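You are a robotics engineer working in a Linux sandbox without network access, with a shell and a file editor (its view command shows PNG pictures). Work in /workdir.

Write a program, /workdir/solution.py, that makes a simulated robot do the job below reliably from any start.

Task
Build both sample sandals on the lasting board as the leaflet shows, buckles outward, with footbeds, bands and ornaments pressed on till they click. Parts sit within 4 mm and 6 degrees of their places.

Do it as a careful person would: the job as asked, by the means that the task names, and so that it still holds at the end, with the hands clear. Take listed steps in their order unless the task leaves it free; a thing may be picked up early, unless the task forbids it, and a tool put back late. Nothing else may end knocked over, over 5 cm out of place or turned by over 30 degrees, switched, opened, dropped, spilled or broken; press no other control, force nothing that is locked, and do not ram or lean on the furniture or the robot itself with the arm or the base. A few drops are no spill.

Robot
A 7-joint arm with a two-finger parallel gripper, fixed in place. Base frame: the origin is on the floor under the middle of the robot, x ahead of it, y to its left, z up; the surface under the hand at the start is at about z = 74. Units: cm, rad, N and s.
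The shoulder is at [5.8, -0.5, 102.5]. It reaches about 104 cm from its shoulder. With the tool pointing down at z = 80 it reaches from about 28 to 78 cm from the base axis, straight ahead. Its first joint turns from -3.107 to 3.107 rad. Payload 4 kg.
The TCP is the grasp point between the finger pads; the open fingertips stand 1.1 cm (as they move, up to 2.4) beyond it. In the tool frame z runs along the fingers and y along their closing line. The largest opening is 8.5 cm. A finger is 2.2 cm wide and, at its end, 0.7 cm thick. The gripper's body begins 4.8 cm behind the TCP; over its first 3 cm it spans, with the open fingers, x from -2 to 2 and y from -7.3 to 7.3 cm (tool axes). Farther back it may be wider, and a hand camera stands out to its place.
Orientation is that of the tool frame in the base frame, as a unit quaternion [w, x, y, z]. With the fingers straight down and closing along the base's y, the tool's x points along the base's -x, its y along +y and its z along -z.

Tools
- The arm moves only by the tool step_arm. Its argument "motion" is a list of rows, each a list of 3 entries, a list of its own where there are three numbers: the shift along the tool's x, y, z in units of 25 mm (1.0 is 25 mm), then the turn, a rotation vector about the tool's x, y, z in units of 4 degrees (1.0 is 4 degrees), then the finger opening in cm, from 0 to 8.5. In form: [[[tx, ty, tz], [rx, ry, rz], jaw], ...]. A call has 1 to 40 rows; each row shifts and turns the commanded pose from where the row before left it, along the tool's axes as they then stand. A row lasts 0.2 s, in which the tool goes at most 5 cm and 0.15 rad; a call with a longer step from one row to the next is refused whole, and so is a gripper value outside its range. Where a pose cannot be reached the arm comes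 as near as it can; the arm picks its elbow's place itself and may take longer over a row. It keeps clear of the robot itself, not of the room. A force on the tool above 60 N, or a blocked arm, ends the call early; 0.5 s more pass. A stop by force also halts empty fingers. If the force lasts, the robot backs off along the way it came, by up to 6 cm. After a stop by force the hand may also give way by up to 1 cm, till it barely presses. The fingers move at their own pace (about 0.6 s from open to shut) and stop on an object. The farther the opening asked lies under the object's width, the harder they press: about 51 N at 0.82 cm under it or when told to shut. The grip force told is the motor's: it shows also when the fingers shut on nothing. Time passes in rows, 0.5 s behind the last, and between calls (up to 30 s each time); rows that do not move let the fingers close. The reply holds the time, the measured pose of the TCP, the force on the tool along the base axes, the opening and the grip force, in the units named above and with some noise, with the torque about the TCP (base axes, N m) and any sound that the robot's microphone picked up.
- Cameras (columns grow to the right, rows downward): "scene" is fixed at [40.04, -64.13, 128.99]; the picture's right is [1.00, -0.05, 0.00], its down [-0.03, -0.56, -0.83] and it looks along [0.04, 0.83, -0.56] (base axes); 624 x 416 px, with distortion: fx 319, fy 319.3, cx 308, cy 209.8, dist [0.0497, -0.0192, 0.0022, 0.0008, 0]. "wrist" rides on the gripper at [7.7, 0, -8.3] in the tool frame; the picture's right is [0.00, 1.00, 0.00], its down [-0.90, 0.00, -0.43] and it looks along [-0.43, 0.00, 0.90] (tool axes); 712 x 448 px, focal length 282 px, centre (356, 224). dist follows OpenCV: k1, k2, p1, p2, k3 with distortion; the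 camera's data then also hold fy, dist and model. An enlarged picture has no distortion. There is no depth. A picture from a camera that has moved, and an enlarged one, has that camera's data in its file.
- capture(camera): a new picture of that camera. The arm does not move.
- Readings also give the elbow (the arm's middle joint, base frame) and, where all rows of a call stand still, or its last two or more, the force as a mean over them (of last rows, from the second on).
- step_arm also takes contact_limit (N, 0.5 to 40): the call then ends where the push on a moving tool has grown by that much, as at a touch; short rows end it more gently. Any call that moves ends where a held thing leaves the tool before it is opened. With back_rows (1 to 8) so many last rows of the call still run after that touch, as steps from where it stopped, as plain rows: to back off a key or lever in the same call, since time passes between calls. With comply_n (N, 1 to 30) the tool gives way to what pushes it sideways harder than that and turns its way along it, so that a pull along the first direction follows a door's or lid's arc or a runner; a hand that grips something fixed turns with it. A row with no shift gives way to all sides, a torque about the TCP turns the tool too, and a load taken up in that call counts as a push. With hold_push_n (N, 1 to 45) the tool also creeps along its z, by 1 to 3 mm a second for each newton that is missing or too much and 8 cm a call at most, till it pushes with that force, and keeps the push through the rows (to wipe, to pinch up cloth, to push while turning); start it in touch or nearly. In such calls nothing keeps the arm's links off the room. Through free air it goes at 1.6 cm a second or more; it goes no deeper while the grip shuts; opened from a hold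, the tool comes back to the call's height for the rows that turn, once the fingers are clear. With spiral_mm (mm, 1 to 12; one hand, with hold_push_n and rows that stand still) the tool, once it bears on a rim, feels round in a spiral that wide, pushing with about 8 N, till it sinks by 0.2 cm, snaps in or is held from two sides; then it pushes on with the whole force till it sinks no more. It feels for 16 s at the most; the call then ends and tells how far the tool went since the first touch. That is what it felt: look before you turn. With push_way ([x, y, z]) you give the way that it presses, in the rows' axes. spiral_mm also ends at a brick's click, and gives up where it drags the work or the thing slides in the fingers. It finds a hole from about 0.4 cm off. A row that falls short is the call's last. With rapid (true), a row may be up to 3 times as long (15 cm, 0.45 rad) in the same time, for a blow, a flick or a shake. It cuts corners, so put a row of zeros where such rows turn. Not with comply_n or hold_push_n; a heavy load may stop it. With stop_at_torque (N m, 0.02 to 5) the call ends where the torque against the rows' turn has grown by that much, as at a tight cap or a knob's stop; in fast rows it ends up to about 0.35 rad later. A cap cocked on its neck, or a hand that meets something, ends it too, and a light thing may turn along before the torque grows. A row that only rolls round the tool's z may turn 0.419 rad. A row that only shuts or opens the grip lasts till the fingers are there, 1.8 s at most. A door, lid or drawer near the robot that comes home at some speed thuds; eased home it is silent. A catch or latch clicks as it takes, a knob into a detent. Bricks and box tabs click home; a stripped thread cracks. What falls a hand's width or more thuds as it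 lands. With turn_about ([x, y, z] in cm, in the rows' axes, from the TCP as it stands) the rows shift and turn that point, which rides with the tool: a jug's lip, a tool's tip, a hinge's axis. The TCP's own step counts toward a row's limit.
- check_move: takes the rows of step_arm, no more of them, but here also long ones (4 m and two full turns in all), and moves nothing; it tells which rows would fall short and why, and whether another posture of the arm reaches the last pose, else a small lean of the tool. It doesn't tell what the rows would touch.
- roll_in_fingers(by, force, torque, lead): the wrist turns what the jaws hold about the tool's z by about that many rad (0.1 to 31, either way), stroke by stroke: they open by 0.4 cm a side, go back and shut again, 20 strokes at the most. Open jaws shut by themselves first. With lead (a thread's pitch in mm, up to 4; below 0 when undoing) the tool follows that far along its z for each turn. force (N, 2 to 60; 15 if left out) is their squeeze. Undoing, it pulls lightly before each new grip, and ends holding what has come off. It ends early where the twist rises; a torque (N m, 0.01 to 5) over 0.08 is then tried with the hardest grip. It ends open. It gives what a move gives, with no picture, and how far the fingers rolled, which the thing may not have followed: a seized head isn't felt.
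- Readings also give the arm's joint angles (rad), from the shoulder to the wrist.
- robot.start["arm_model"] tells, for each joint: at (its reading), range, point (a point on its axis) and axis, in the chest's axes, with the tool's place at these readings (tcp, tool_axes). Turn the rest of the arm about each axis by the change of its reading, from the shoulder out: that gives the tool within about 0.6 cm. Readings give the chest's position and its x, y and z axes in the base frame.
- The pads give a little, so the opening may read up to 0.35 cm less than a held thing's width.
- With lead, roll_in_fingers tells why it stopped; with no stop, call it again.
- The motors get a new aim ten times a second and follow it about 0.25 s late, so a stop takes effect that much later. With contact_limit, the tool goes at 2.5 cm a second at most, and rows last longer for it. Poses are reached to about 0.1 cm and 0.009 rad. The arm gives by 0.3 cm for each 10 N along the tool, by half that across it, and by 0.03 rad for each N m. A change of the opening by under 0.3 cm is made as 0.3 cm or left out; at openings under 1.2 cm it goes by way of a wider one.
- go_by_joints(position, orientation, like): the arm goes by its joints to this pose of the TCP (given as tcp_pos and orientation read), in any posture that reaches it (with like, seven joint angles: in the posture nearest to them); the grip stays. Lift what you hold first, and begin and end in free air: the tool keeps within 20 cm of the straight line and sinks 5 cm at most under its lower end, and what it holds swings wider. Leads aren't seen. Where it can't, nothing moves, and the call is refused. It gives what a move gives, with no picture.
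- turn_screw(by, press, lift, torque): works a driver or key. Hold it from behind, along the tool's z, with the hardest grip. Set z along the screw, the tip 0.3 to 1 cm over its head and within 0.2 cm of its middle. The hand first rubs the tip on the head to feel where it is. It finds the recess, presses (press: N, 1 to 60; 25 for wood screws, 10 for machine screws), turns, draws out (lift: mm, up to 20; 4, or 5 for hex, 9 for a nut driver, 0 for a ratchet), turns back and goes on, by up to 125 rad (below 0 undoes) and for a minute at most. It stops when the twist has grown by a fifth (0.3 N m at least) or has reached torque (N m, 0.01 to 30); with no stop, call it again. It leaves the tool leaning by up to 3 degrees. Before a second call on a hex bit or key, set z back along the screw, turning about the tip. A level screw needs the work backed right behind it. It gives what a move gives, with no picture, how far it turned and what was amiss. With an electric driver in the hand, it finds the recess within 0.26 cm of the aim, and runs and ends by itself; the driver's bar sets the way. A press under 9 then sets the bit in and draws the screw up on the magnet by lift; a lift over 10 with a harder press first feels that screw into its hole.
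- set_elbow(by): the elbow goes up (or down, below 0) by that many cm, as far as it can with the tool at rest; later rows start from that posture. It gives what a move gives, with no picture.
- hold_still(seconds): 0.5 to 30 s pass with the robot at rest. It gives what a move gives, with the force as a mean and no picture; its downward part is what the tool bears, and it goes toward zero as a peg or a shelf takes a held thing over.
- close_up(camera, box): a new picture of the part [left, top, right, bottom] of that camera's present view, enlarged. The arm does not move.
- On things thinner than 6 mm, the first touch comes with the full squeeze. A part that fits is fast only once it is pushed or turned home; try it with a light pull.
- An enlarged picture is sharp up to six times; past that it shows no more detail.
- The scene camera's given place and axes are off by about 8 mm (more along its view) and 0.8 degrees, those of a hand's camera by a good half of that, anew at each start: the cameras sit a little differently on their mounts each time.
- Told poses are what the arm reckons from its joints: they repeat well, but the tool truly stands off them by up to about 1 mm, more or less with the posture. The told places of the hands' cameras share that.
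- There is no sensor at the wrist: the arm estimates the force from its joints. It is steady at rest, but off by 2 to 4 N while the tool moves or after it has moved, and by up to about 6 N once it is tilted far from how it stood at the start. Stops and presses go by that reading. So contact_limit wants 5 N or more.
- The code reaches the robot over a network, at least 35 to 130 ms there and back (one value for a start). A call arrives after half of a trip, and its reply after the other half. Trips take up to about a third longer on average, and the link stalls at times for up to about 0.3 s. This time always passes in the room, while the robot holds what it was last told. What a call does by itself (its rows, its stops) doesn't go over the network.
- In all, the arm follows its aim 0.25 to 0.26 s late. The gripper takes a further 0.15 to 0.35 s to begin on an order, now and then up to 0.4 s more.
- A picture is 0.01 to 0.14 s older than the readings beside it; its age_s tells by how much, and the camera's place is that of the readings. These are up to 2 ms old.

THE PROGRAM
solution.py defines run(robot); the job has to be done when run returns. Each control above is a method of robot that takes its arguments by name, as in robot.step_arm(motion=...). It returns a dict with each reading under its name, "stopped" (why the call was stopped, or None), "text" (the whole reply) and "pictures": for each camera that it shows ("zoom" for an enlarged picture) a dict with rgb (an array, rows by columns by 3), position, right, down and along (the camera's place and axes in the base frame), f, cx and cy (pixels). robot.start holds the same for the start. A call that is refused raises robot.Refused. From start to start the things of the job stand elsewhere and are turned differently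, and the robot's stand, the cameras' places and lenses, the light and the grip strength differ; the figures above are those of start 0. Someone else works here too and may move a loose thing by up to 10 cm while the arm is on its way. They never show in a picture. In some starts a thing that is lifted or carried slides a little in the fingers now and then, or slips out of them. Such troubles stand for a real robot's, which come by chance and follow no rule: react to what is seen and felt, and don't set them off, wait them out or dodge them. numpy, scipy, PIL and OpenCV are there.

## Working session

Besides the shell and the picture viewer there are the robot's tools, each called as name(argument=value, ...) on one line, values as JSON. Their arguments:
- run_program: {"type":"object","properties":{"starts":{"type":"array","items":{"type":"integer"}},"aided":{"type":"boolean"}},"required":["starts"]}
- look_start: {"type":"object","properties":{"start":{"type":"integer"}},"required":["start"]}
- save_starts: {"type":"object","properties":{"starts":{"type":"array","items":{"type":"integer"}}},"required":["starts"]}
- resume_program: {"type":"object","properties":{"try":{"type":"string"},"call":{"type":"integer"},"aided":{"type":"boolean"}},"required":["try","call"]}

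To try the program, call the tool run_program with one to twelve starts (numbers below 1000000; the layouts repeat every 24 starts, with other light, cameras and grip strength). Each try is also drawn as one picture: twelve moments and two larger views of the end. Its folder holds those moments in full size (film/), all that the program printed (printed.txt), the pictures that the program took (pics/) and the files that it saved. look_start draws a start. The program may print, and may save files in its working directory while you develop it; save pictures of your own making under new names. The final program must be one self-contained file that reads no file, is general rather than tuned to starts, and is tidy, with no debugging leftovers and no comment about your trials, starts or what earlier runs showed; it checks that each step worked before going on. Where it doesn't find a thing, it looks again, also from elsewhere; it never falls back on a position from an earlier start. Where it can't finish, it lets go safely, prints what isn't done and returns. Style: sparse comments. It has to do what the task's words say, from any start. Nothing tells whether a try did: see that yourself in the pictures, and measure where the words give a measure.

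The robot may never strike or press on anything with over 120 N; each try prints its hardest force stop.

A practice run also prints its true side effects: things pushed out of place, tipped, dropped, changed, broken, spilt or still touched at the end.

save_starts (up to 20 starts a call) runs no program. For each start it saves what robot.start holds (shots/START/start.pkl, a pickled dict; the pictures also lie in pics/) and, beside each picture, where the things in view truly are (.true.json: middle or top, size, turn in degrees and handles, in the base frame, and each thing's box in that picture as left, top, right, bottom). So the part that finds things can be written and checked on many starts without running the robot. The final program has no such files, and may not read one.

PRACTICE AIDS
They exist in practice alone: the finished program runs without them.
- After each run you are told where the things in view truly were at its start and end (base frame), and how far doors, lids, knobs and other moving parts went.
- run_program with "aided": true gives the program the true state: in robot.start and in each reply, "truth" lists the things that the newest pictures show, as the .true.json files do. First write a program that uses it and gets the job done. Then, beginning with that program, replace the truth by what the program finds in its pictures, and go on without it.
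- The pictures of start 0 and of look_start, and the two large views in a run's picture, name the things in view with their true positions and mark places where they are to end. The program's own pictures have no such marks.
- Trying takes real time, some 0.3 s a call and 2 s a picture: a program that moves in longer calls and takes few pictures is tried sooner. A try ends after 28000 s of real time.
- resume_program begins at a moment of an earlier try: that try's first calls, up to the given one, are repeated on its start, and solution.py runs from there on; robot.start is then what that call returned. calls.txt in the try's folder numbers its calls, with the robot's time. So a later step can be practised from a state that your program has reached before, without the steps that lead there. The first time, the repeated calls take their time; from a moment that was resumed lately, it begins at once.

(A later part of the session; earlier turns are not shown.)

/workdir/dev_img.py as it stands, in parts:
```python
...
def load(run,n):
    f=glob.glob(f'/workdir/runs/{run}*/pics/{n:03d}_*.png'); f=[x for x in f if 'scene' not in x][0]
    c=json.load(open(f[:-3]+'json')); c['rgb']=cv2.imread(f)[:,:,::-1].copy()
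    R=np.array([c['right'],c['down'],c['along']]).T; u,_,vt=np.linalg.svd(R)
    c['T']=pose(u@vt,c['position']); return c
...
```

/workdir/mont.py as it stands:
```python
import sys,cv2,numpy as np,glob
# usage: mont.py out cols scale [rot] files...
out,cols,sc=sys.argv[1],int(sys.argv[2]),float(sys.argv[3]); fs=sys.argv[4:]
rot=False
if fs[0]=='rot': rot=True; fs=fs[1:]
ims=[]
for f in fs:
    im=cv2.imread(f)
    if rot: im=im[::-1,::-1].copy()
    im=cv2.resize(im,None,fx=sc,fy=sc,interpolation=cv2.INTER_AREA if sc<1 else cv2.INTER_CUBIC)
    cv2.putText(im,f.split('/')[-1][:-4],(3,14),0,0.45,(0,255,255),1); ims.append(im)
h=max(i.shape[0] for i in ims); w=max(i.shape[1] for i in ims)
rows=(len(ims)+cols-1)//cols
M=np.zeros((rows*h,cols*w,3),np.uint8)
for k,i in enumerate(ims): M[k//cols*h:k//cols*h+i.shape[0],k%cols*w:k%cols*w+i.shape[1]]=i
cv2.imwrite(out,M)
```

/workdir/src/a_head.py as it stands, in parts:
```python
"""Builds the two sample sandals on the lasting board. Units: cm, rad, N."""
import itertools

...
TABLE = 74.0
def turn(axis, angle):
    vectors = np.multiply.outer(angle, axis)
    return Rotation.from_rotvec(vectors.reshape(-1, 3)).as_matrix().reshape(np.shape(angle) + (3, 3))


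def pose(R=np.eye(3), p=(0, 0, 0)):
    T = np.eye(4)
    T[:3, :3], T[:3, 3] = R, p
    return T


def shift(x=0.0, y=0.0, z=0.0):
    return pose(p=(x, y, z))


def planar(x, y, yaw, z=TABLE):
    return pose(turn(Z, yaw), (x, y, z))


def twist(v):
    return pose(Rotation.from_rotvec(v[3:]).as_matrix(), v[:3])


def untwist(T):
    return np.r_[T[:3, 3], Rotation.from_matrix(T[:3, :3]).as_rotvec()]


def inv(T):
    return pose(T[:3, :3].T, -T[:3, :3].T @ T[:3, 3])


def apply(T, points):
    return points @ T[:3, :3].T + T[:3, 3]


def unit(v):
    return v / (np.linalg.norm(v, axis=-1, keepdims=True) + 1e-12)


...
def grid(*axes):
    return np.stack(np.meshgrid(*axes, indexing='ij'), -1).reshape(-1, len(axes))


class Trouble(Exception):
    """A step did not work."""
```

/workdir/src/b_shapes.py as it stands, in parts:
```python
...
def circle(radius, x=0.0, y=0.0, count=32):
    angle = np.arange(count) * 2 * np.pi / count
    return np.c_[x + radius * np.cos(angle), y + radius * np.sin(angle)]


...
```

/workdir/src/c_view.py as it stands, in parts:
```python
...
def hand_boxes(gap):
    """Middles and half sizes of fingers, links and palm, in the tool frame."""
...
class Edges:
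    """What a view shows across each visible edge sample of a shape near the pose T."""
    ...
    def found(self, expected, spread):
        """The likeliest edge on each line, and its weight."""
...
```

View /workdir/start0/pics/000_scene.png

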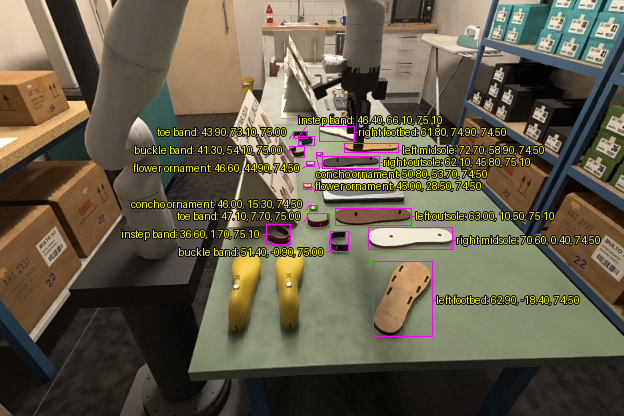

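View /workdir/start0/pics/000_wrist.png

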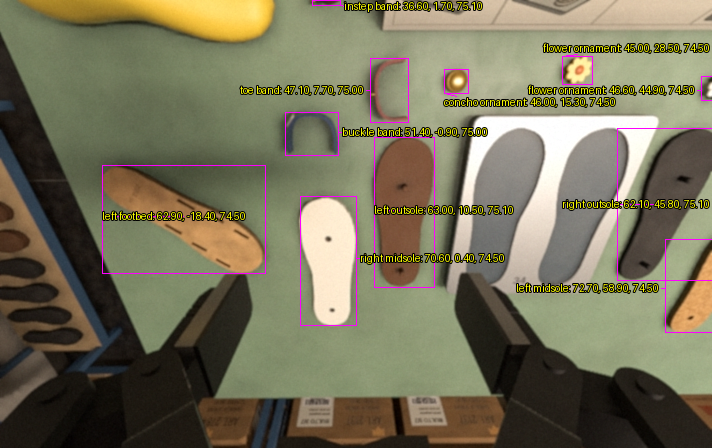

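```bash
cd /workdir && for r in runs/*; do echo $r $(ls $r/pics | grep -c png); done; ls tmp; ls runs/010_start0; cat runs/010_start0/printed.txt | tail -30; cat solution.py | head -60
```

```text
runs/002_start1 2
runs/004_start0 8
runs/005_start0 14
runs/006_start0 16
runs/007_start0 2
runs/008_start0 2
runs/009_start0 2
runs/010_start0 55
E0.npy
E1.npy
E2.npy
a.png
b.png
cal1.py
cal2.py
h.py
k.py
leaf.py
m.py
m0.png
m1.png
m2.png
outl.py
outline.npy
r1.py
r2.py
r3.py
shapefit.py
t.py
calls.txt
film
film.png
pics
printed.txt
solution.py
view [62.9, -18.4, 75] 24 53 10 1.3
view [62.9, -18.4, 75] 24 -37 25 2.2
view [57, 10.5, 75] 20 0 25 3.5
view [57, 10.5, 75] 20 80 0 3.5
view [70, 10.5, 75] 20 0 25 3.5
view [70, 10.5, 75] 20 80 0 3.5
view [65, 0.4, 75] 20 0 25 3.5
view [65, 0.4, 75] 20 80 0 3.5
view [77, 0.4, 75] 20 0 25 3.5
off [ 0.04  1.26  0.    0.32 -0.    1.55  1.35] [0.033, 1.264, -0.052, 0.326, 0.047, 1.553, 1.346] None
view [77, 0.4, 75] 20 80 0 3.5
view [66, -14, 75] 20 0 25 3.5
view [66, -14, 75] 20 80 0 3.5
view [62, -19, 75] 20 0 25 3.5
view [62, -19, 75] 20 80 0 3.5
view [51.4, -0.9, 75] 20 0 10 4
view [51.4, -0.9, 75] 20 -90 0 4
view [51.4, -0.9, 75] 20 90 0 4
view [51.4, -0.9, 75] 20 0 -10 4
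view [47.1, 7.7, 75] 20 0 10 4
view [47.1, 7.7, 75] 20 -90 0 4
view [47.1, 7.7, 75] 20 90 0 4
view [47.1, 7.7, 75] 20 0 -10 4
view [36.6, 1.7, 75] 24 -90 0 4
view [36.6, 1.7, 75] 24 0 -5 4
view [36.6, 1.7, 75] 24 -45 0 4
view [46, 15.3, 74.5] 20 0 0 6
view [46, 15.3, 74.5] 20 0 -15 6
view [45, 28.5, 74.5] 20 0 0 6
view [45, 28.5, 74.5] 20 0 -15 6
import numpy as np, cv2, pickle
from scipy.spatial.transform import Rotation
SHOULDER=np.array([6,0,102.48]); UPPER,FORE,HAND=42.08,31.44,30.95
def turn(axis,a):
    v=np.zeros(np.shape(a)+(3,)); v[...,axis]=a
    return Rotation.from_rotvec(v.reshape(-1,3)).as_matrix().reshape(np.shape(a)+(3,3))
def pose(R=np.eye(3),p=(0,0,0)):
    T=np.eye(4); T[:3,:3]=R; T[:3,3]=p; return T
FLIP=np.diag([-1.,-1,1])
def ik(T):
    R=T[...,:3,:3]; d=T[...,:3,3]-HAND*R[...,2]-SHOULDER
    q1=np.arctan2(d[...,1],d[...,0])
    q4=np.arccos(np.clip(((d**2).sum(-1)-UPPER**2-FORE**2)/(2*UPPER*FORE),-1,1))
    q2=np.arctan2(np.hypot(d[...,0],d[...,1]),d[...,2])-np.arctan2(FORE*np.sin(q4),UPPER+FORE*np.cos(q4))
    M=np.swapaxes(turn(2,q1)@turn(1,q2+q4),-1,-2)@R@FLIP
    return np.stack([q1,q2,0*q1,q4,-np.arctan2(M[...,1,2],M[...,0,2]),np.arccos(np.clip(M[...,2,2],-1,1)),-np.arctan2(M[...,2,1],-M[...,2,0])],-1)
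def down(yaw,pitch=0.0):
    c,s=np.cos(yaw),np.sin(yaw)
    return np.array([[c,s,0],[s,-c,0],[0,0,-1.0]])@turn(1,pitch)
def quat(R):
    x,y,z,w=Rotation.from_matrix(R).as_quat(); return [w,x,y,z]
CAM=pose(np.array([[0,1.,0],[-0.9026,0,-0.4304],[-0.4304,0,0.9026]]).T,[7.7,0,-8.3])
def jgo(robot,T):
    q=ik(T)
    if q[3]<0.3 or q[5]>1.98 or abs(q[6])>2.95: print('skip',np.round(q,2)); return None
    try: o=robot.go_by_joints(position=T[:3,3].tolist(),orientation=quat(T[:3,:3]),like=q.tolist())
    except robot.Refused as e: print('refused',e); return None
    e=np.abs(np.array(o['joint angles'])-q).max()
    if e>0.05 or o['stopped']: print('off',np.round(q,2),o['joint angles'],o['stopped'])
    return o
def view(robot,P,dist,yaw,pitch,k,row=0.0):
    R=down(np.radians(yaw),np.radians(pitch)); C=R@CAM[:3,:3]
    ray=C@np.array([0,row,1.]); ray/=np.linalg.norm(ray)
    T=pose(R,np.array(P)-dist*ray-R@CAM[:3,3])
    if jgo(robot,T) is None: return
    v=224+281.7*row; w,h=356/k,224/k; v=float(np.clip(v,h,448-h))
    if k==1: robot.capture(camera='wrist')
    else: robot.close_up(camera='wrist',box=[356-w,v-h,356+w,v+h])
    print('view',P,dist,yaw,pitch,k)
def run(robot):
    o=robot.step_arm(motion=[[[0,0,-1],[0,0,0],8.5]]*2)
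    jgo(robot,pose(down(1.5),[54,0,102]))
    V=lambda *a,**k: view(robot,*a,**k)
    # board
    B=[62,28,76]
    for yaw,p in [(0,10),(60,0),(-60,10),(120,0),(-120,0),(0,25)]: V(B,36,yaw,p,1.7,row=-0.3)
    for P in [[56,23,76],[68,23,76],[56,33,76],[66,33,76]]:
        V(P,22,0,20,2,row=-0.15); V(P,22,90,0,2,row=-0.15)
    # soles
    for P,yaws in [([63,10.5,75],[90,-90,0]),([70.6,0.4,75],[90,-90,0]),([62.9,-18.4,75],[-37,143,53])]:
        for y in yaws: V(P,24,y,10 if y!=143 else 0,2.2 if y!=yaws[2] else 1.3,row=-0.25)
        V(P,24,yaws[0],25,2.2,row=-0.0)
    for P in [[57,10.5,75],[70,10.5,75],[65,0.4,75],[77,0.4,75],[66,-14,75],[62,-19,75]]:
        V(P,20,0,25,3.5);V(P,20,80,0,3.5,row=0.1)
    for P in [[51.4,-0.9,75],[47.1,7.7,75]]:
        for y,p,r in [(0,10,-0.25),(-90,0,0.1),(90,0,0.1),(0,-10,0.2)]: V(P,20,y,p,4,row=r)
    for y,p,r in [(-90,0,-0.1),(0,-5,0.2),(-45,0,0.1)]: V([36.6,1.7,75],24,y,p,4,row=r)
    for P in [[46,15.3,74.5],[45,28.5,74.5]]:
        for y,p,r in [(0,0,-0.1),(0,-15,0.2)]: V(P,20,y,p,6,row=r)
```

```bash
cd /workdir && ls runs/004_start0/pics runs/005_start0/pics runs/006_start0/pics | grep png; python3 mont.py tmp/a.png 3 0.7 runs/005_start0/pics/0*[wz]*.png
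```

```text
000_scene.png
000_wrist.png
007_wrist.png
008_zoom.png
009_zoom.png
010_zoom.png
011_zoom.png
012_zoom.png
000_scene.png
000_wrist.png
006_wrist.png
007_zoom.png
008_zoom.png
010_wrist.png
011_zoom.png
012_zoom.png
014_wrist.png
015_zoom.png
016_zoom.png
019_wrist.png
020_zoom.png
021_zoom.png
000_scene.png
000_wrist.png
002_zoom.png
004_zoom.png
008_zoom.png
011_zoom.png
013_zoom.png
015_zoom.png
017_wrist.png
018_zoom.png
021_zoom.png
023_zoom.png
025_zoom.png
029_zoom.png
032_zoom.png
033_zoom.png
```

View /workdir/tmp/a.png

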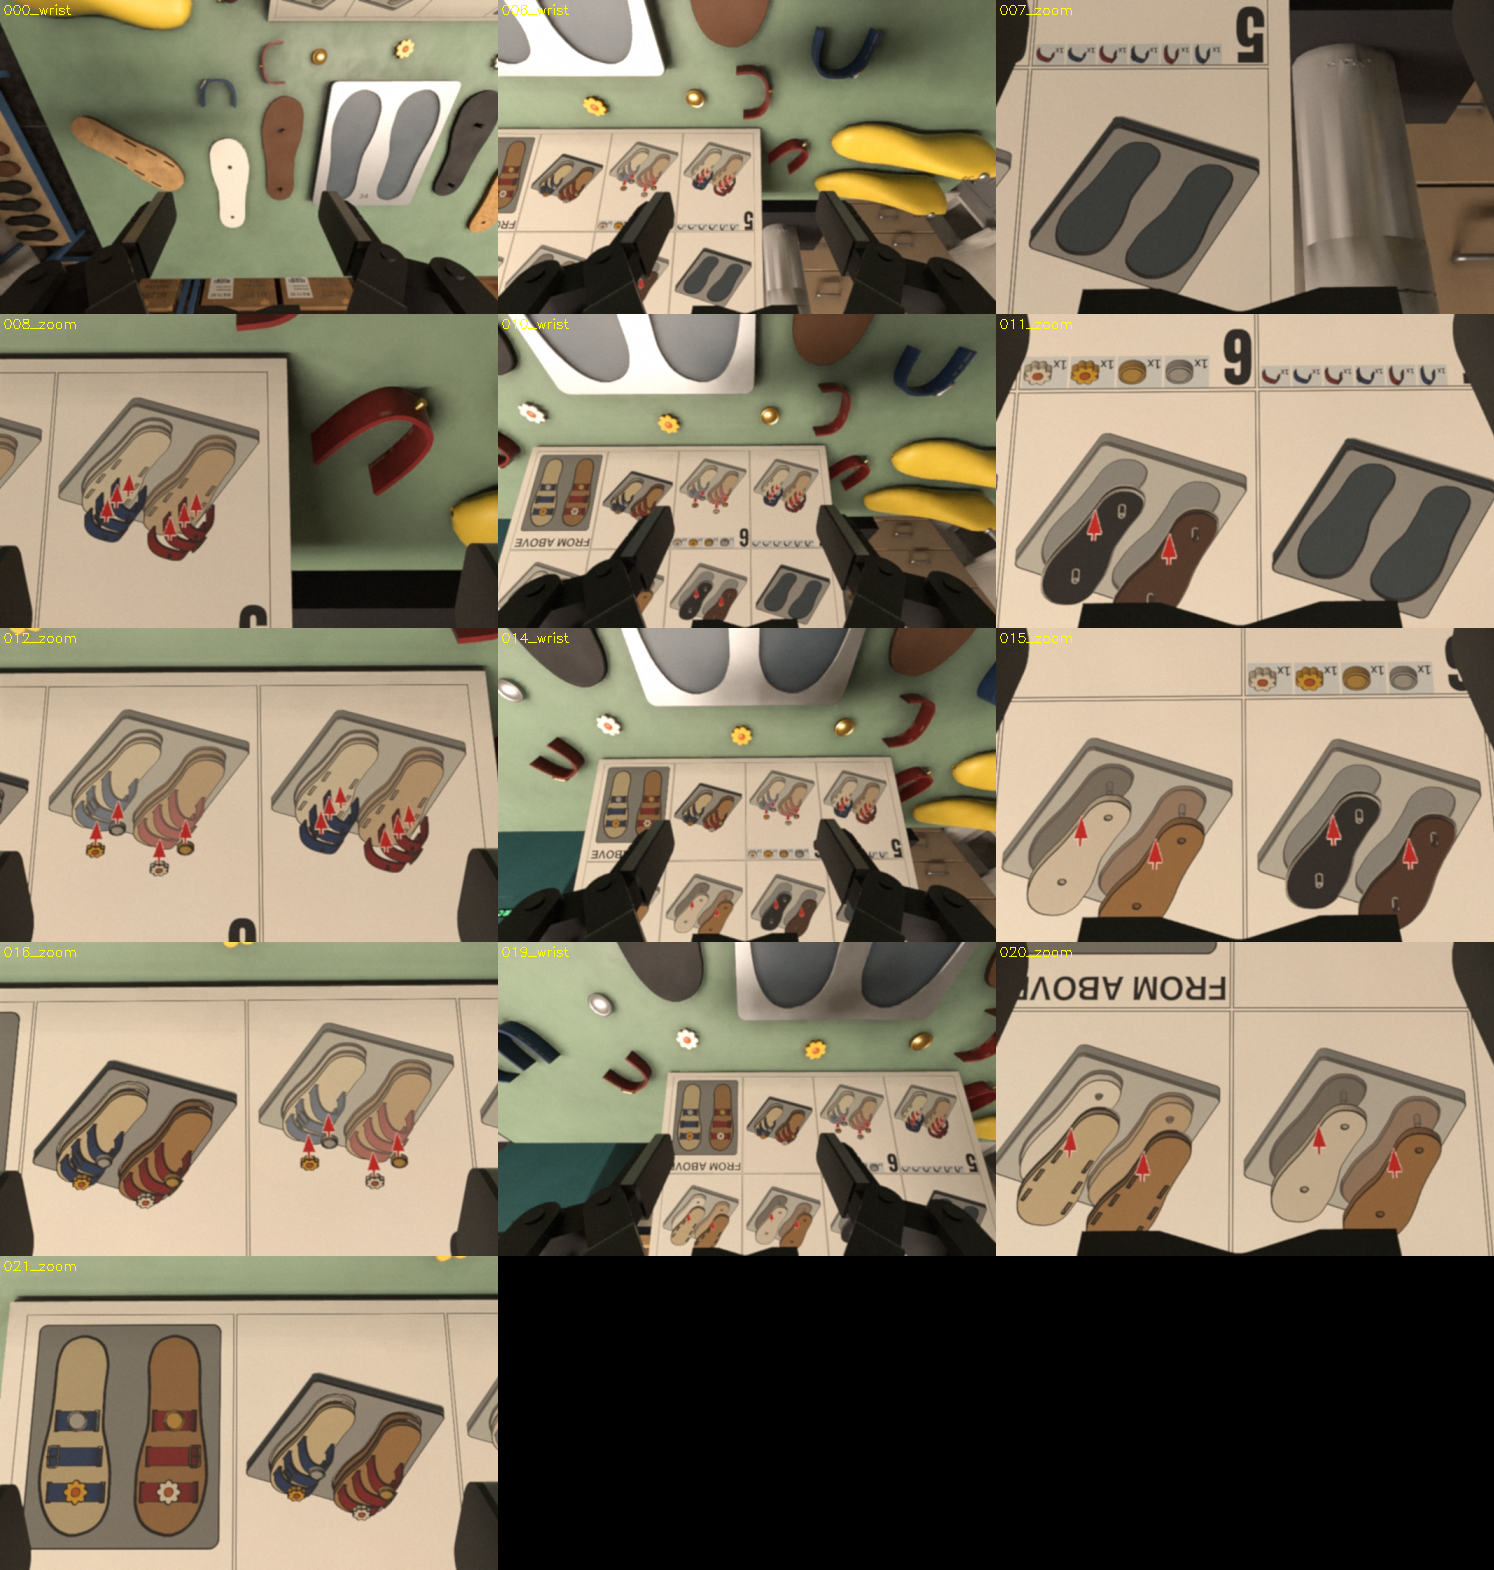

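```bash
cd /workdir && python3 - <<'E'
import pickle,numpy as np
for s in range(24):
    d=pickle.load(open(f'shots/{s}/start.pkl','rb'))
    if s==0:
        for k,v in d.items():
            if k=='pictures': print({c:{a:(b if a!='rgb' else b.shape) for a,b in p.items()} for c,p in v.items()})
            else: print(k,v)
    m=d['arm_model']
    print(s,d['chest position'],np.round(d['pictures']['scene']['position']),d['pictures']['wrist']['f'],d['pictures']['wrist']['rgb'].shape,(m['joints'][1]['point'] if 'joints' in m else None))
E
cat tmp/cal2.py; cat runs/010_start0/calls.txt | head; python3 mont.py tmp/a.png 4 0.6 shots/{1,3,5,9,13,16,18,22}/pics/000_scene.png
```

```text
stopped None
text time: 0.0
tcp_pos: [54.34, 3.89, 101.23]
orientation: [0.001, -0.001, 1.0, -0.001]
contact_force: [0.0, 0.0, 0.0]
moment: [0.0, 0.0, 0.0]
finger_gap: 8.53
finger_force: 0.1
joint angles: [-0.469, 0.634, -0.995, 1.368, 0.529, 1.415, 2.632]
elbow: [27.49, -11.79, 136.7]
chest position: [-0.0, 0.0, 102.47]
chest axes: [[1.0, 0.0, 0.0], [0.0, 1.0, 0.0], [0.0, 0.0, 1.0]]
time 0.0
tcp_pos [54.34, 3.89, 101.23]
orientation [0.001, -0.001, 1.0, -0.001]
contact_force [0.0, 0.0, 0.0]
moment [0.0, 0.0, 0.0]
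finger_gap 8.53
finger_force 0.1
joint angles [-0.469, 0.634, -0.995, 1.368, 0.529, 1.415, 2.632]
elbow [27.49, -11.79, 136.7]
chest position [-0.0, 0.0, 102.47]
chest axes [[1.0, 0.0, 0.0], [0.0, 1.0, 0.0], [0.0, 0.0, 1.0]]
{'scene': {'position': array([ 40.04, -64.13, 128.99]), 'right': array([ 0.9989, -0.0459,  0.    ]), 'down': array([-0.0257, -0.5591, -0.8287]), 'along': array([ 0.038 ,  0.8278, -0.5597]), 'f': 319.0, 'cx': 308.0, 'cy': 209.8, 'fy': 319.3, 'dist': array([ 0.0497, -0.0192,  0.0022,  0.0008,  0.    ]), 'model': 'radial', 'age_s': 0.024, 'rgb': (416, 624, 3)}, 'wrist': {'position': array([ 46.58,   3.9 , 109.46]), 'right': array([-0.0024,  1.    , -0.0017]), 'down': array([0.9026, 0.0029, 0.4304]), 'along': array([ 4.304e-01, -5.000e-04, -9.027e-01]), 'f': 281.7, 'cx': 356.0, 'cy': 224.0, 'age_s': 0.027, 'rgb': (448, 712, 3)}}
arm_model {'at': [-0.47002, 0.63443, -0.99466, 1.36799, 0.52849, 1.41564, 2.63231], 'range': [[-3.05433, 3.05433], [-2.19911, 2.19911], [-3.05433, 3.05433], [0.03491, 2.53073], [-3.05433, 3.05433], [-2.04204, 2.04204], [-3.05433, 3.05433]], 'point': [[6.0, 0.0, -12.84], [5.76, -0.48, 0.0], [16.58, -6.69, 16.94], [27.48, -11.84, 34.21], [45.21, -1.25, 31.31], [54.33, 3.88, 29.68], [54.34, 3.88, 12.93]], 'axis': [[0.0, 0.0, 1.0], [0.4529, 0.8916, 0.0], [-0.5284, 0.2684, -0.8054], [-0.3554, 0.7916, 0.497], [-0.8616, -0.4836, 0.1541], [-0.4896, 0.8719, -0.0013], [-0.001, 0.0009, 1.0]], 'slides': [False, False, False, False, False, False, False], 'tcp': [54.35, 3.87, -1.27], 'tool_axes': [[-1.0, -0.0023, -0.001], [-0.0023, 1.0, -0.0009], [0.001, -0.0009, -1.0]]}
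0 [-0.0, 0.0, 102.47] [ 40. -64. 129.] 281.7 (448, 712, 3) None
1 [-0.01, 0.01, 102.49] [ 40.  50. 145.] 281.7 (448, 712, 3) None
2 [-0.0, -0.01, 102.48] [  6.  50. 145.] 281.7 (448, 712, 3) None
3 [0.0, 0.0, 102.49] [ 40. -65. 129.] 281.7 (448, 712, 3) None
4 [0.0, -0.0, 102.47] [ 23.  65. 145.] 281.7 (448, 712, 3) None
5 [-0.0, 0.02, 102.47] [  5. -65. 145.] 281.7 (448, 712, 3) None
6 [0.0, 0.01, 102.49] [ 22. -49. 145.] 281.7 (448, 712, 3) None
7 [0.01, -0.01, 102.47] [ 22.  64. 129.] 281.7 (448, 712, 3) None
8 [0.01, 0.02, 102.49] [ 40.  65. 129.] 281.7 (448, 712, 3) None
9 [0.0, 0.01, 102.49] [ 40.  64. 129.] 281.7 (448, 712, 3) None
10 [-0.01, -0.01, 102.48] [ 40. -64. 145.] 281.7 (448, 712, 3) None
11 [-0.0, 0.0, 102.46] [ 40. -64. 145.] 281.7 (448, 712, 3) None
12 [0.01, -0.01, 102.48] [ 40. -64. 129.] 281.7 (448, 712, 3) None
13 [-0.0, -0.01, 102.47] [  6. -50. 145.] 281.7 (448, 712, 3) None
14 [0.0, -0.0, 102.47] [ 40.  65. 129.] 281.7 (448, 712, 3) None
15 [0.0, -0.0, 102.49] [  6.  50. 145.] 281.7 (448, 712, 3) None
16 [0.02, 0.01, 102.48] [  5.  50. 145.] 281.7 (448, 712, 3) None
17 [-0.01, -0.01, 102.48] [  6.  50. 145.] 281.7 (448, 712, 3) None
18 [0.01, 0.01, 102.48] [ 22.  64. 145.] 281.7 (448, 712, 3) None
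19 [-0.01, 0.0, 102.49] [ 40.  50. 129.] 281.7 (448, 712, 3) None
20 [0.01, 0.0, 102.48] [ 22.  65. 129.] 281.7 (448, 712, 3) None
21 [-0.0, 0.01, 102.49] [ 40.  50. 145.] 281.7 (448, 712, 3) None
22 [-0.01, 0.01, 102.49] [ 40.  50. 145.] 281.7 (448, 712, 3) None
23 [-0.0, 0.02, 102.49] [  6.  65. 145.] 281.7 (448, 712, 3) None
import sys; sys.path.insert(0,'/workdir')
from dev_img import *
from scipy.optimize import least_squares
np.set_printoptions(precision=4,suppress=True,linewidth=150)
x0=np.load('tmp/E0.npy'); E=vec(x0[:6])
import os
ns=sorted(int(os.path.basename(f)[:3]) for f in glob.glob('runs/010_start0/pics/*zoom.png'))
C={n:load('010',n) for n in ns}
# planar patches aligned by ECC: (centre, half size)
feats=[([72.0,28.0,75.8],1.3),([66.0,0.4,75.0],1.0),([78.0,0.4,75],1.0),([45,28.5,74.95],0.75),([58.6,-25,75.1],1.6),([66,-14,75.1],2.0),([62.9,-18.4,75.1],2.0)]
c=C[63]; g=cv2.cvtColor(c['rgb'],cv2.COLOR_RGB2GRAY)
def blobs(c,z,lo,hi):
    g=c['rgb'].astype(float).sum(2); g=cv2.GaussianBlur(g,(0,0),.8)
    bg=cv2.morphologyEx(g,cv2.MORPH_CLOSE,np.ones((71,71)))
    m=(g<0.62*bg).astype('uint8'); n,l,st,ce=cv2.connectedComponentsWithStats(m); out=[]
    for i in range(1,n):
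        ys,xs=np.nonzero(l==i)
        if len(xs)<30 or xs.min()<2 or ys.min()<2 or xs.max()>709 or ys.max()>445: continue
        cs=cv2.findContours((l==i).astype('uint8'),cv2.RETR_EXTERNAL,cv2.CHAIN_APPROX_NONE)[0][0][:,0].astype(float)+.5
        P=backproj(c,cs,z,E)[:,:2].astype('float32'); M=cv2.moments(P)
        if lo<M['m00']<hi: out.append((np.array([M['m10']/M['m00'],M['m01']/M['m00'],z]),M['m00']))
    return out
tracks=[]
for n in ns:
    for z,lo,hi,ctr,rad in [(74.97,.35,.75,(72,.4),8),(75.07,.7,1.5,(64.3,-16.5),7)]:
        for P,a in blobs(C[n],z,lo,hi):
            if np.hypot(*(P[:2]-ctr))>rad or (z<75 and abs(P[1]-.4)>1): continue
            uv=proj(C[n],P,E)
            for t in tracks:
                if np.linalg.norm(t[0]-P)<.6: t[1].append((n,uv)); break
            else: tracks.append([P,[(n,uv)]])
# flower centre
for n in ns:
    c=C[n]; u=proj(c,np.array([45,28.5,74.95]),E)
    if not(20<u[0]<690 and 20<u[1]<425): continue
    im=c['rgb'].astype(float); m=(im[...,1]<0.6*im[...,0])&(im[...,0]>120); ys,xs=np.nonzero(m); P=backproj(c,np.c_[xs,ys]+.5,74.95,E); k=np.hypot(P[:,0]-45,P[:,1]-28.5)<.9
    if k.sum()>20:
        P=P[k].mean(0); 
        for t in tracks:
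            if np.linalg.norm(t[0]-P)<.6: t[1].append((n,proj(c,P,E))); break
        else: tracks.append([P,[(n,proj(c,P,E))]])
tracks=[t for t in tracks if len(t[1])>=4]
print([(np.round(t[0],2),len(t[1])) for t in tracks])
def f(x,fs=False):
    E=vec(x[:6]); X=x[7:].reshape(-1,3)
    return np.concatenate([(proj(dict(C[n],f=C[n]['f']*(1+x[6]*fs)),X[i],E)-uv)/C[n]['f']*np.linalg.norm(X[i]-C[n]['position']) for i,t in enumerate(tracks) for n,uv in t[1]])
for fs in (False,True):
    s=least_squares(f,np.r_[x0[:6],0,np.ravel([t[0] for t in tracks])],loss='soft_l1',f_scale=.03,args=(fs,))
    print(s.x[:7],'rms',np.sqrt(np.mean(s.fun**2)),np.median(np.abs(s.fun))); print(s.x[7:].reshape(-1,3))
    if not fs: np.save('tmp/E1.npy',s.x[:6])
1 1.0 s step_arm
2 5.1 s go_by_joints
3 11.8 s go_by_joints
4 11.9 s close_up
5 16.1 s go_by_joints
6 16.1 s close_up
7 23.4 s go_by_joints
8 23.4 s close_up
9 33.8 s go_by_joints
10 33.9 s close_up
```

View /workdir/tmp/a.png

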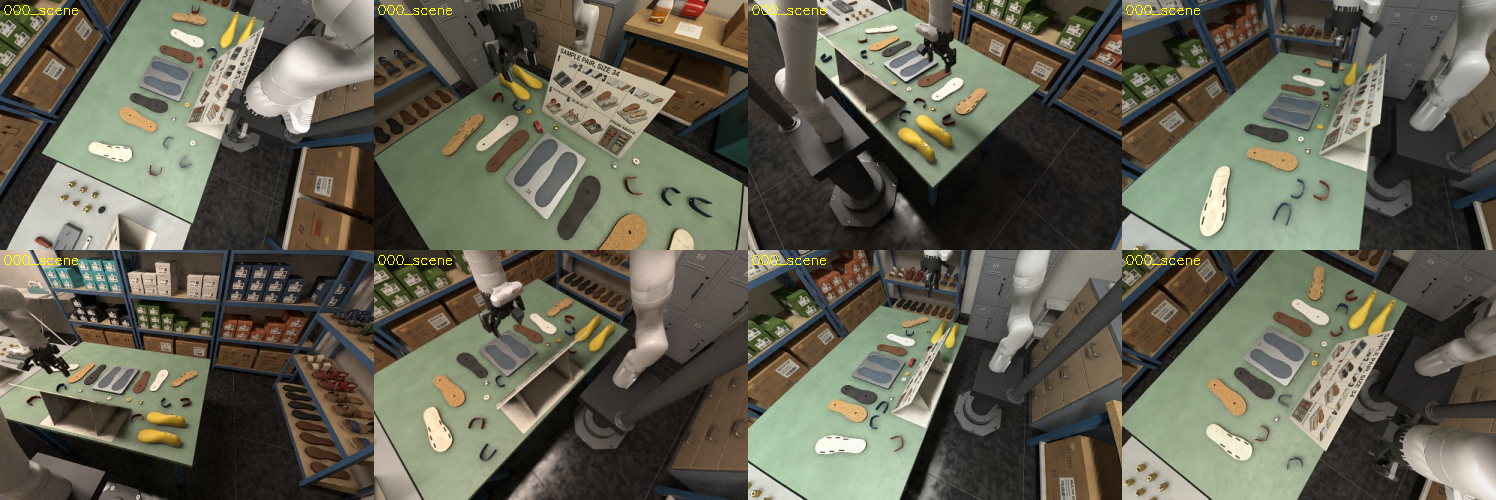

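```bash
cd /workdir && cat > src/e_arm.py <<'E'


# ---------------------------------------------------------------- the arm

SHOULDER = np.array([6.0, 0.0, 102.48])
UPPER, FORE, HAND = 42.08, 31.44, 30.95
HALF_TURN = np.diag([-1.0, -1.0, 1.0])
OPEN = 8.5


def pointing_down(yaw, pitch=0.0):
    """Tool axes with the camera's side towards yaw and the fingers leaning that way by pitch."""
    return turn(Z, yaw) @ np.diag([1.0, -1.0, -1.0]) @ turn(Y, pitch)


def joints_for(T):
    """Joint angles with the elbow up, and how far they keep from their limits (below 0: out of reach)."""
    R = T[..., :3, :3]
    d = T[..., :3, 3] - HAND * R[..., 2] - SHOULDER
    q1 = np.arctan2(d[..., 1], d[..., 0])
    q4 = np.arccos(np.clip(((d ** 2).sum(-1) - UPPER ** 2 - FORE ** 2) / (2 * UPPER * FORE), -1, 1))
    q2 = (np.arctan2(np.hypot(d[..., 0], d[..., 1]), d[..., 2])
          - np.arctan2(FORE * np.sin(q4), UPPER + FORE * np.cos(q4)))
    M = np.swapaxes(turn(Z, q1) @ turn(Y, q2 + q4), -1, -2) @ R @ HALF_TURN
    sign = np.where(np.abs(np.arctan2(M[..., 1, 2], M[..., 0, 2])) < 2.3, 1, -1)
    q5 = -np.arctan2(sign * M[..., 1, 2], sign * M[..., 0, 2])
    q6 = sign * np.arccos(np.clip(M[..., 2, 2], -1, 1))
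    q7 = -np.arctan2(sign * M[..., 2, 1], -sign * M[..., 2, 0])
    slack = np.min([q4 - 0.3, 2.4 - q4, 1.95 - np.abs(q6), np.abs(q6) - 0.12, 2.85 - np.abs(q7), 2.8 - np.abs(q1)], 0)
    return np.stack([q1, q2, 0 * q1, q4, q5, q6, q7], -1), slack


def links(q):
    """Elbow, wrist and tool pose at the joint angles q."""
    R = turn(Z, q[..., 0]) @ turn(Y, q[..., 1])
    elbow = SHOULDER + UPPER * R[..., 2]
    R = R @ turn(Z, -q[..., 2]) @ turn(Y, q[..., 3])
    wrist = elbow + FORE * R[..., 2]
    R = R @ turn(Z, -q[..., 4]) @ turn(Y, q[..., 5]) @ turn(Z, -q[..., 6]) @ HALF_TURN
    return elbow, wrist, pose(R, wrist + HAND * R[..., 2])


def tool_pose(reply):
    return pose(Rotation.from_quat(np.roll(reply['orientation'], -1)).as_matrix(), reply['tcp_pos'])


class Arm:
    """The robot's controls, with the latest readings and the pose last asked for."""

    def __init__(self, robot):
        self.robot, self.jaw, self.clicks = robot, OPEN, 0
        self.note(robot.start, tool_pose(robot.start))

    def note(self, reply, aim):
        self.tool, self.joints = tool_pose(reply), np.array(reply['joint angles'])
        self.force, self.gap = np.array(reply['contact_force']), reply['finger_gap']
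        self.stopped = reply['stopped']
        self.aim = self.tool if self.stopped else aim
        self.clicks += 'click' in reply['text']
        return self.stopped

    def glide(self, target=None, jaw=None, step=2.0, rest=0, **options):
        """Goes straight to target in rows of at most step; returns why it stopped early, if it did."""
        target = self.aim if target is None else target
        self.jaw = self.jaw if jaw is None else jaw
        whole = untwist(inv(self.aim) @ target)
        count = int(np.clip(np.ceil(max(np.linalg.norm(whole[:3]) / step, np.linalg.norm(whole[3:]) / 0.08)),
                            1, 40 - rest))
        poses = [twist(whole * k / count) for k in range(count + 1)]
        moves = [untwist(inv(a) @ b) for a, b in zip(poses, poses[1:])] + [np.zeros(6)] * rest
        rows = [[(v[:3] / 2.5).tolist(), (np.degrees(v[3:]) / 4).tolist(), float(self.jaw)] for v in moves]
        return self.note(self.robot.step_arm(motion=rows, **options), target)

    def grip(self, jaw):
        return self.glide(jaw=float(np.clip(jaw, 0, OPEN)), rest=2)

    def swing(self, joints):
        target = links(joints)[2]
        orientation = np.roll(Rotation.from_matrix(target[:3, :3]).as_quat(), 1)
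        try:
            reply = self.robot.go_by_joints(position=target[:3, 3].tolist(), orientation=orientation.tolist(),
                                            like=joints.tolist())
        except self.robot.Refused as refusal:
            raise Trouble(f'the arm refused a move: {refusal}') from None
        return self.note(reply, target)
E
python3 - <<'E'
import re
s=open('/workdir/src/a_head.py').read()
s=s.replace('''def pose(R=np.eye(3), p=(0, 0, 0)):
    T = np.eye(4)
    T[:3, :3], T[:3, 3] = R, p
    return T
''','''def pose(R=np.eye(3), p=(0, 0, 0)):
    T = np.zeros(np.broadcast_shapes(np.shape(R)[:-2], np.shape(p)[:-1]) + (4, 4))
    T[..., :3, :3], T[..., :3, 3], T[..., 3, 3] = R, p, 1
    return T
''')
s=s.replace('''def inv(T):
    return pose(T[:3, :3].T, -T[:3, :3].T @ T[:3, 3])
''','''def inv(T):
    R = np.swapaxes(T[..., :3, :3], -1, -2)
    return pose(R, -(R @ T[..., :3, 3:])[..., 0])
''')
open('/workdir/src/a_head.py','w').write(s)
E
cat > src/f_room.py <<'E'


# ---------------------------------------------------------------- keeping clear

CELL, EXTENT = 0.2, 125.0
LEAFLET_WIDTH = 42.0
LEAFLET_SIDE = np.array([(0, 0), (-15.5, 26.5), (-16.5, 26.5), (-19.3, 0)])
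CORNERS = grid(*[(-1, 1)] * 3)


def box_points(box, step):
    middle, half = box[:3], box[3:]
    points = grid(*(np.linspace(-1, 1, int(np.ceil(2 * h / step)) + 1) for h in half))
    return middle + points[(np.abs(points) == 1).sum(1) >= 2] * half


@functools.lru_cache(None)
def hand_points(gap):
    """Points over the hand in the tool frame, and how far each keeps above things."""
    boxes = hand_boxes(gap)
    fingers = np.vstack([box_points(box, 0.75) for box in boxes[[1, 2, 4, 5]]])
    housings = np.array([[8.3, 0, -9.7, 1.7, 1.3, 1.8], [-2.8, 0, -11, 2.8, 1.9, 2.5], [3.9, 0, -15.8, 3.9, 4.7, 1.8]])
    body = [box_points(box, 1.6) for box in [*boxes[[0, 3, 6]], *housings]]
    body = np.vstack(body + [np.c_[circle(4.0, count=12), np.full(12, z)] for z in (-10, -14, -18)])
    return np.vstack([fingers, body]), np.r_[np.full(len(fingers), 0.03), np.full(len(body), 0.5)]


def cells(points):
    return np.clip(((points[..., :2] + EXTENT) / CELL).astype(np.int32), 0, int(2 * EXTENT / CELL) - 1)


class Room:
    """What stands about: heights over the table, the leaflet and the scene camera."""

    def __init__(self, camera, leaflet=None, level=TABLE):
        self.camera, self.leaflet = camera, leaflet
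        self.heights = np.full((int(2 * EXTENT / CELL),) * 2, level, np.float32)

    def add(self, points, margin=0.3):
        """Marks the outline of points as taken up to their top."""
        outline = cv2.convexHull((points[:, None, :2] + circle(margin, count=8)).reshape(-1, 2).astype(np.float32))
        self.fill(outline[:, 0], points[:, 2].max())

    def fill(self, outline, top):
        corners = (outline + EXTENT) / CELL - 0.5
        low, high = np.maximum(corners.min(0).astype(int), 0), corners.max(0).astype(int) + 2
        patch = self.heights[low[1]:high[1], low[0]:high[0]]
        mask = cv2.fillPoly(np.zeros(patch.shape, np.uint8), [np.round((corners - low) * 16).astype(np.int32)], 1, shift=4)
        np.maximum(patch, mask * np.float32(top), out=patch)

    def height(self, points):
        at = cells(points)
        return self.heights[at[..., 1], at[..., 0]]

    def to_leaflet(self, points):
        """Distance from the leaflet, or a little less."""
        if self.leaflet is None:
            return np.full(points.shape[:-1], 99.0)
        q = apply(inv(self.leaflet), points)
        along = unit(np.diff(LEAFLET_SIDE, axis=0))
        out = np.c_[along[:, 1], -along[:, 0]]
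        across = (q[..., ::2] @ out.T - (LEAFLET_SIDE[:-1] * out).sum(1)).max(-1)
        return np.hypot(np.maximum(across, 0), np.maximum(np.abs(q[..., 1]) - LEAFLET_WIDTH / 2, 0))

    def arm_clearance(self, joints):
        elbow, wrist, tool = links(joints)
        palm = tool[..., :3, 3] - 12 * tool[..., :3, 2]
        clearance = np.inf
        for a, b, radius in ((SHOULDER + 0 * elbow, elbow, 5.0), (elbow, wrist, 4.6), (wrist, palm, 4.2)):
            axis = a[..., None, :] + np.linspace(0, 1, 18)[:, None] * (b - a)[..., None, :]
            free = np.min([self.to_leaflet(axis), np.linalg.norm(axis - self.camera, axis=-1) - 5,
                           axis[..., 2] - self.height(axis)], 0)
            clearance = np.minimum(clearance, free.min(-1) - radius)
        return clearance

    def hand_clearance(self, tools, gap, load=None):
        """Height to spare over things, and distance from the leaflet and the camera."""
        points, keep = hand_points(round(gap, 1))
        if load is not None:
            points, keep = np.vstack([points, load]), np.r_[keep, np.zeros(len(load))]
        over, beside = np.zeros((2, len(tools)))
        for k in range(0, len(tools), 500):
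            world = points @ np.swapaxes(tools[k:k + 500, :3, :3], 1, 2) + tools[k:k + 500, None, :3, 3]
            over[k:k + 500] = (world[..., 2] - self.height(world) - keep).min(1)
            sparse = world[:, ::2]
            beside[k:k + 500] = np.minimum(self.to_leaflet(sparse), np.linalg.norm(sparse - self.camera, axis=-1) - 5).min(1)
        return over, beside

    def allows(self, tools, gap, load=None, over=0.0):
        """Which of the tool poses the arm reaches without touching anything."""
        joints, slack = joints_for(tools)
        good = slack > 0
        if good.any():
            good[good] = self.arm_clearance(joints[good]) > 1.0
        if good.any():
            above, beside = self.hand_clearance(tools[good], gap, load)
            good[good] = (above > over) & (beside > 1.0)
        return good

    def passable(self, start, goal, gap, load):
        """Whether the joints can go evenly from start to goal with room to spare."""
        count = int(np.abs(goal - start).max() / 0.04 + np.abs(goal - start)[:4].max() / 0.015) + 3
        joints = np.linspace(start, goal, count)
        tools = links(joints)[2]
        moved = np.abs(joints - start).max(1), np.abs(joints - goal).max(1)
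        ease = np.clip(np.minimum(*moved) / 0.15, 0, 1)
        for free, wanted in zip((self.arm_clearance(joints), *self.hand_clearance(tools, gap, load)), (1.8, 1.5, 1.8)):
            ends = np.where(moved[0] < moved[1], free[0], free[-1]) - 0.15
            if (free < np.minimum(ends, wanted) * (1 - ease) + wanted * ease).any():
                return False
        return True

    def route(self, start, goal, gap, load=None):
        """Postures to pass through on the way to goal."""
        def above(joints):
            tool = links(joints)[2]
            inward = unit((SHOULDER - tool[:3, 3]) * [1, 1, 0])
            for up, back in [(5, 0), (5, 4), (11, 0), (11, 8), (20, 0), (20, 12), (34, 5), (34, 18)]:
                raised, slack = joints_for(shift(*(up * Z + back * inward)) @ tool)
                if slack > -0.1:
                    yield raised
            for lift in (0.12, 0.3, 0.55):
                yield joints - lift * np.eye(7)[1]

        stops = [start, goal, *above(start), *above(goal)]
        for stop in stops[2:]:
            stops += [np.r_[stop[:6], end[6]] for end in (start, goal) if abs(end[6] - stop[6]) > 0.5]
        places = links(np.array(stops))[2][:, :3, 3]
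        costs = (12 + np.linalg.norm(places[:, None] - places, axis=2)
                 + 4 * np.abs(np.array(stops)[:, None] - stops).max(2))
        checked = set()
        while True:
            before = dijkstra(costs, indices=0, return_predecessors=True)[1]
            if before[1] < 0:
                raise Trouble('there is no free way for the arm')
            path = [1]
            while path[0] != 0:
                path.insert(0, before[path[0]])
            for leg in zip(path, path[1:]):
                if leg not in checked and not self.passable(stops[leg[0]], stops[leg[1]], gap, load):
                    costs[leg] = np.inf
                    break
                checked.add(leg)
            else:
                return [hop for a, b in zip(path, path[1:]) for hop in hops(stops[a], stops[b])]


def hops(start, goal):
    """Splits a move of the joints into pieces in which the tool keeps near a straight line."""
    places = links(np.linspace(start, goal, 11))[2][:, :3, 3]
    bulge = np.linalg.norm(places - np.linspace(places[0], places[-1], 11), axis=1).max()
    if bulge < 9 and places[:, 2].min() > places[[0, -1], 2].min() - 2.5:
        return [goal]
    middle = (start + goal) / 2
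    return hops(start, middle) + hops(middle, goal)
E
sed -i 's/^import itertools/import functools\nimport itertools/; s/^from scipy.spatial.transform import Rotation/from scipy.sparse.csgraph import dijkstra\nfrom scipy.spatial.transform import Rotation/' src/a_head.py
cat > build.sh <<'E'
#!/bin/bash
# build.sh [extra files...]: concatenates src/*.py (+ extras) into solution.py
cd /workdir; cat src/*.py "$@" > solution.py; python3 -c "import ast;ast.parse(open('/workdir/solution.py').read())"; wc -l solution.py
E
chmod +x build.sh
cat > dev.py <<'E'
import json,glob,os,sys,pickle,time,numpy as np,cv2
for f in sorted(glob.glob('/workdir/src/*.py')): exec(compile(open(f).read(),f,'exec'))
np.set_printoptions(precision=3,suppress=True,linewidth=160)
def save(ims,cols=2,sc=1,f='/workdir/tmp/a.png'):
    ims=[cv2.resize(np.ascontiguousarray(i if i.ndim==3 else np.dstack([i]*3)).astype('uint8'),None,fx=sc,fy=sc,interpolation=cv2.INTER_AREA) for i in ims]
    h=max(i.shape[0] for i in ims); w=max(i.shape[1] for i in ims); M=np.zeros(((len(ims)+cols-1)//cols*h,cols*w,3),'uint8')
    for k,i in enumerate(ims): M[k//cols*h:k//cols*h+i.shape[0],k%cols*w:k%cols*w+i.shape[1]]=i
    cv2.imwrite(f,np.ascontiguousarray(M[:,:,::-1]))
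def overlay(v,items,k=1):
    im=cv2.resize(np.ascontiguousarray((255*(np.clip(v.rgb,0,255)/255.)**.75).astype('uint8')),None,fx=k,fy=k,interpolation=cv2.INTER_CUBIC)
    for it in items:
        shape,T=it[:2]
        try: e=Edges(v,shape,T,.1,it[2] if len(it)>2 else ())
        except Trouble: continue
        t,w=e.found(np.zeros(len(e.index)),1.5); hit=(np.abs(t)<max(1.2,.04*e.scale))&(w>.03)
        for p,h in zip(e.pixels,hit): cv2.circle(im,tuple(np.round((p*k-.5)*16).astype(int)),16,(0,255,0) if h else (255,0,255),-1,cv2.LINE_AA,4)
    return im
E
python3 - <<'E'
exec(open('/workdir/dev.py').read())
d=pickle.load(open('/workdir/shots/0/start.pkl','rb'))
q=np.array(d['joint angles']); print(links(q)[2],tool_pose(d))
print(len(hand_points(8.5)[0]))
r=Room(np.array([40,50,129.]),planar(41.2,28,0))
T=pose(pointing_down(0.2,0.4),[62,28,85]); g,s=joints_for(T); print(g,s,links(g)[2]-T)
t=time.time(); print(r.route(q,g,8.5),time.time()-t)
T2=pose(pointing_down(2.0,0.0),[30,60,82]); g2,s=joints_for(T2); print(g2,s,r.allows(T2[None],8.5))
T3=pose(pointing_down(-1.0,0.0),[36,-3,82]); g3,s=joints_for(T3); print(g3,s,r.allows(T3[None],8.5))
t=time.time(); R=r.route(g2,g3,8.5); print([links(x)[2][:3,3] for x in R],time.time()-t)
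E
```

```text
[[ -1.     -0.003   0.002  55.38 ]
 [ -0.003   1.     -0.001   3.939]
 [ -0.002  -0.001  -1.    100.601]
 [  0.      0.      0.      1.   ]] [[ -1.     -0.002   0.002  54.34 ]
 [ -0.002   1.     -0.002   3.89 ]
 [ -0.002  -0.002  -1.    101.23 ]
 [  0.      0.      0.      1.   ]]
384
[ 0.525  0.713  0.     1.582  0.272  0.481 -0.544] 0.36134213487627376 [[ 0.  0.  0.  0.]
 [ 0.  0.  0.  0.]
 [ 0. -0.  0. -0.]
 [ 0.  0.  0.  0.]]
[array([ 0.525,  0.713,  0.   ,  1.582,  0.272,  0.481, -0.544])] 0.018006086349487305
[ 1.19   1.007  0.     0.956 -0.     1.179  0.81 ] 0.6558915547483353 [ True]
[-0.1    0.401 -0.     2.289 -0.     0.452 -0.9  ] 0.1112861608366651 [ True]
[array([30., 60., 87.]), array([ 23.315,  43.287, 116.   ]), array([ 38.036,  19.436, 104.598]), array([28.04 , -2.204, 93.   ]), array([36., -3., 82.])] 3.044639825820923
```

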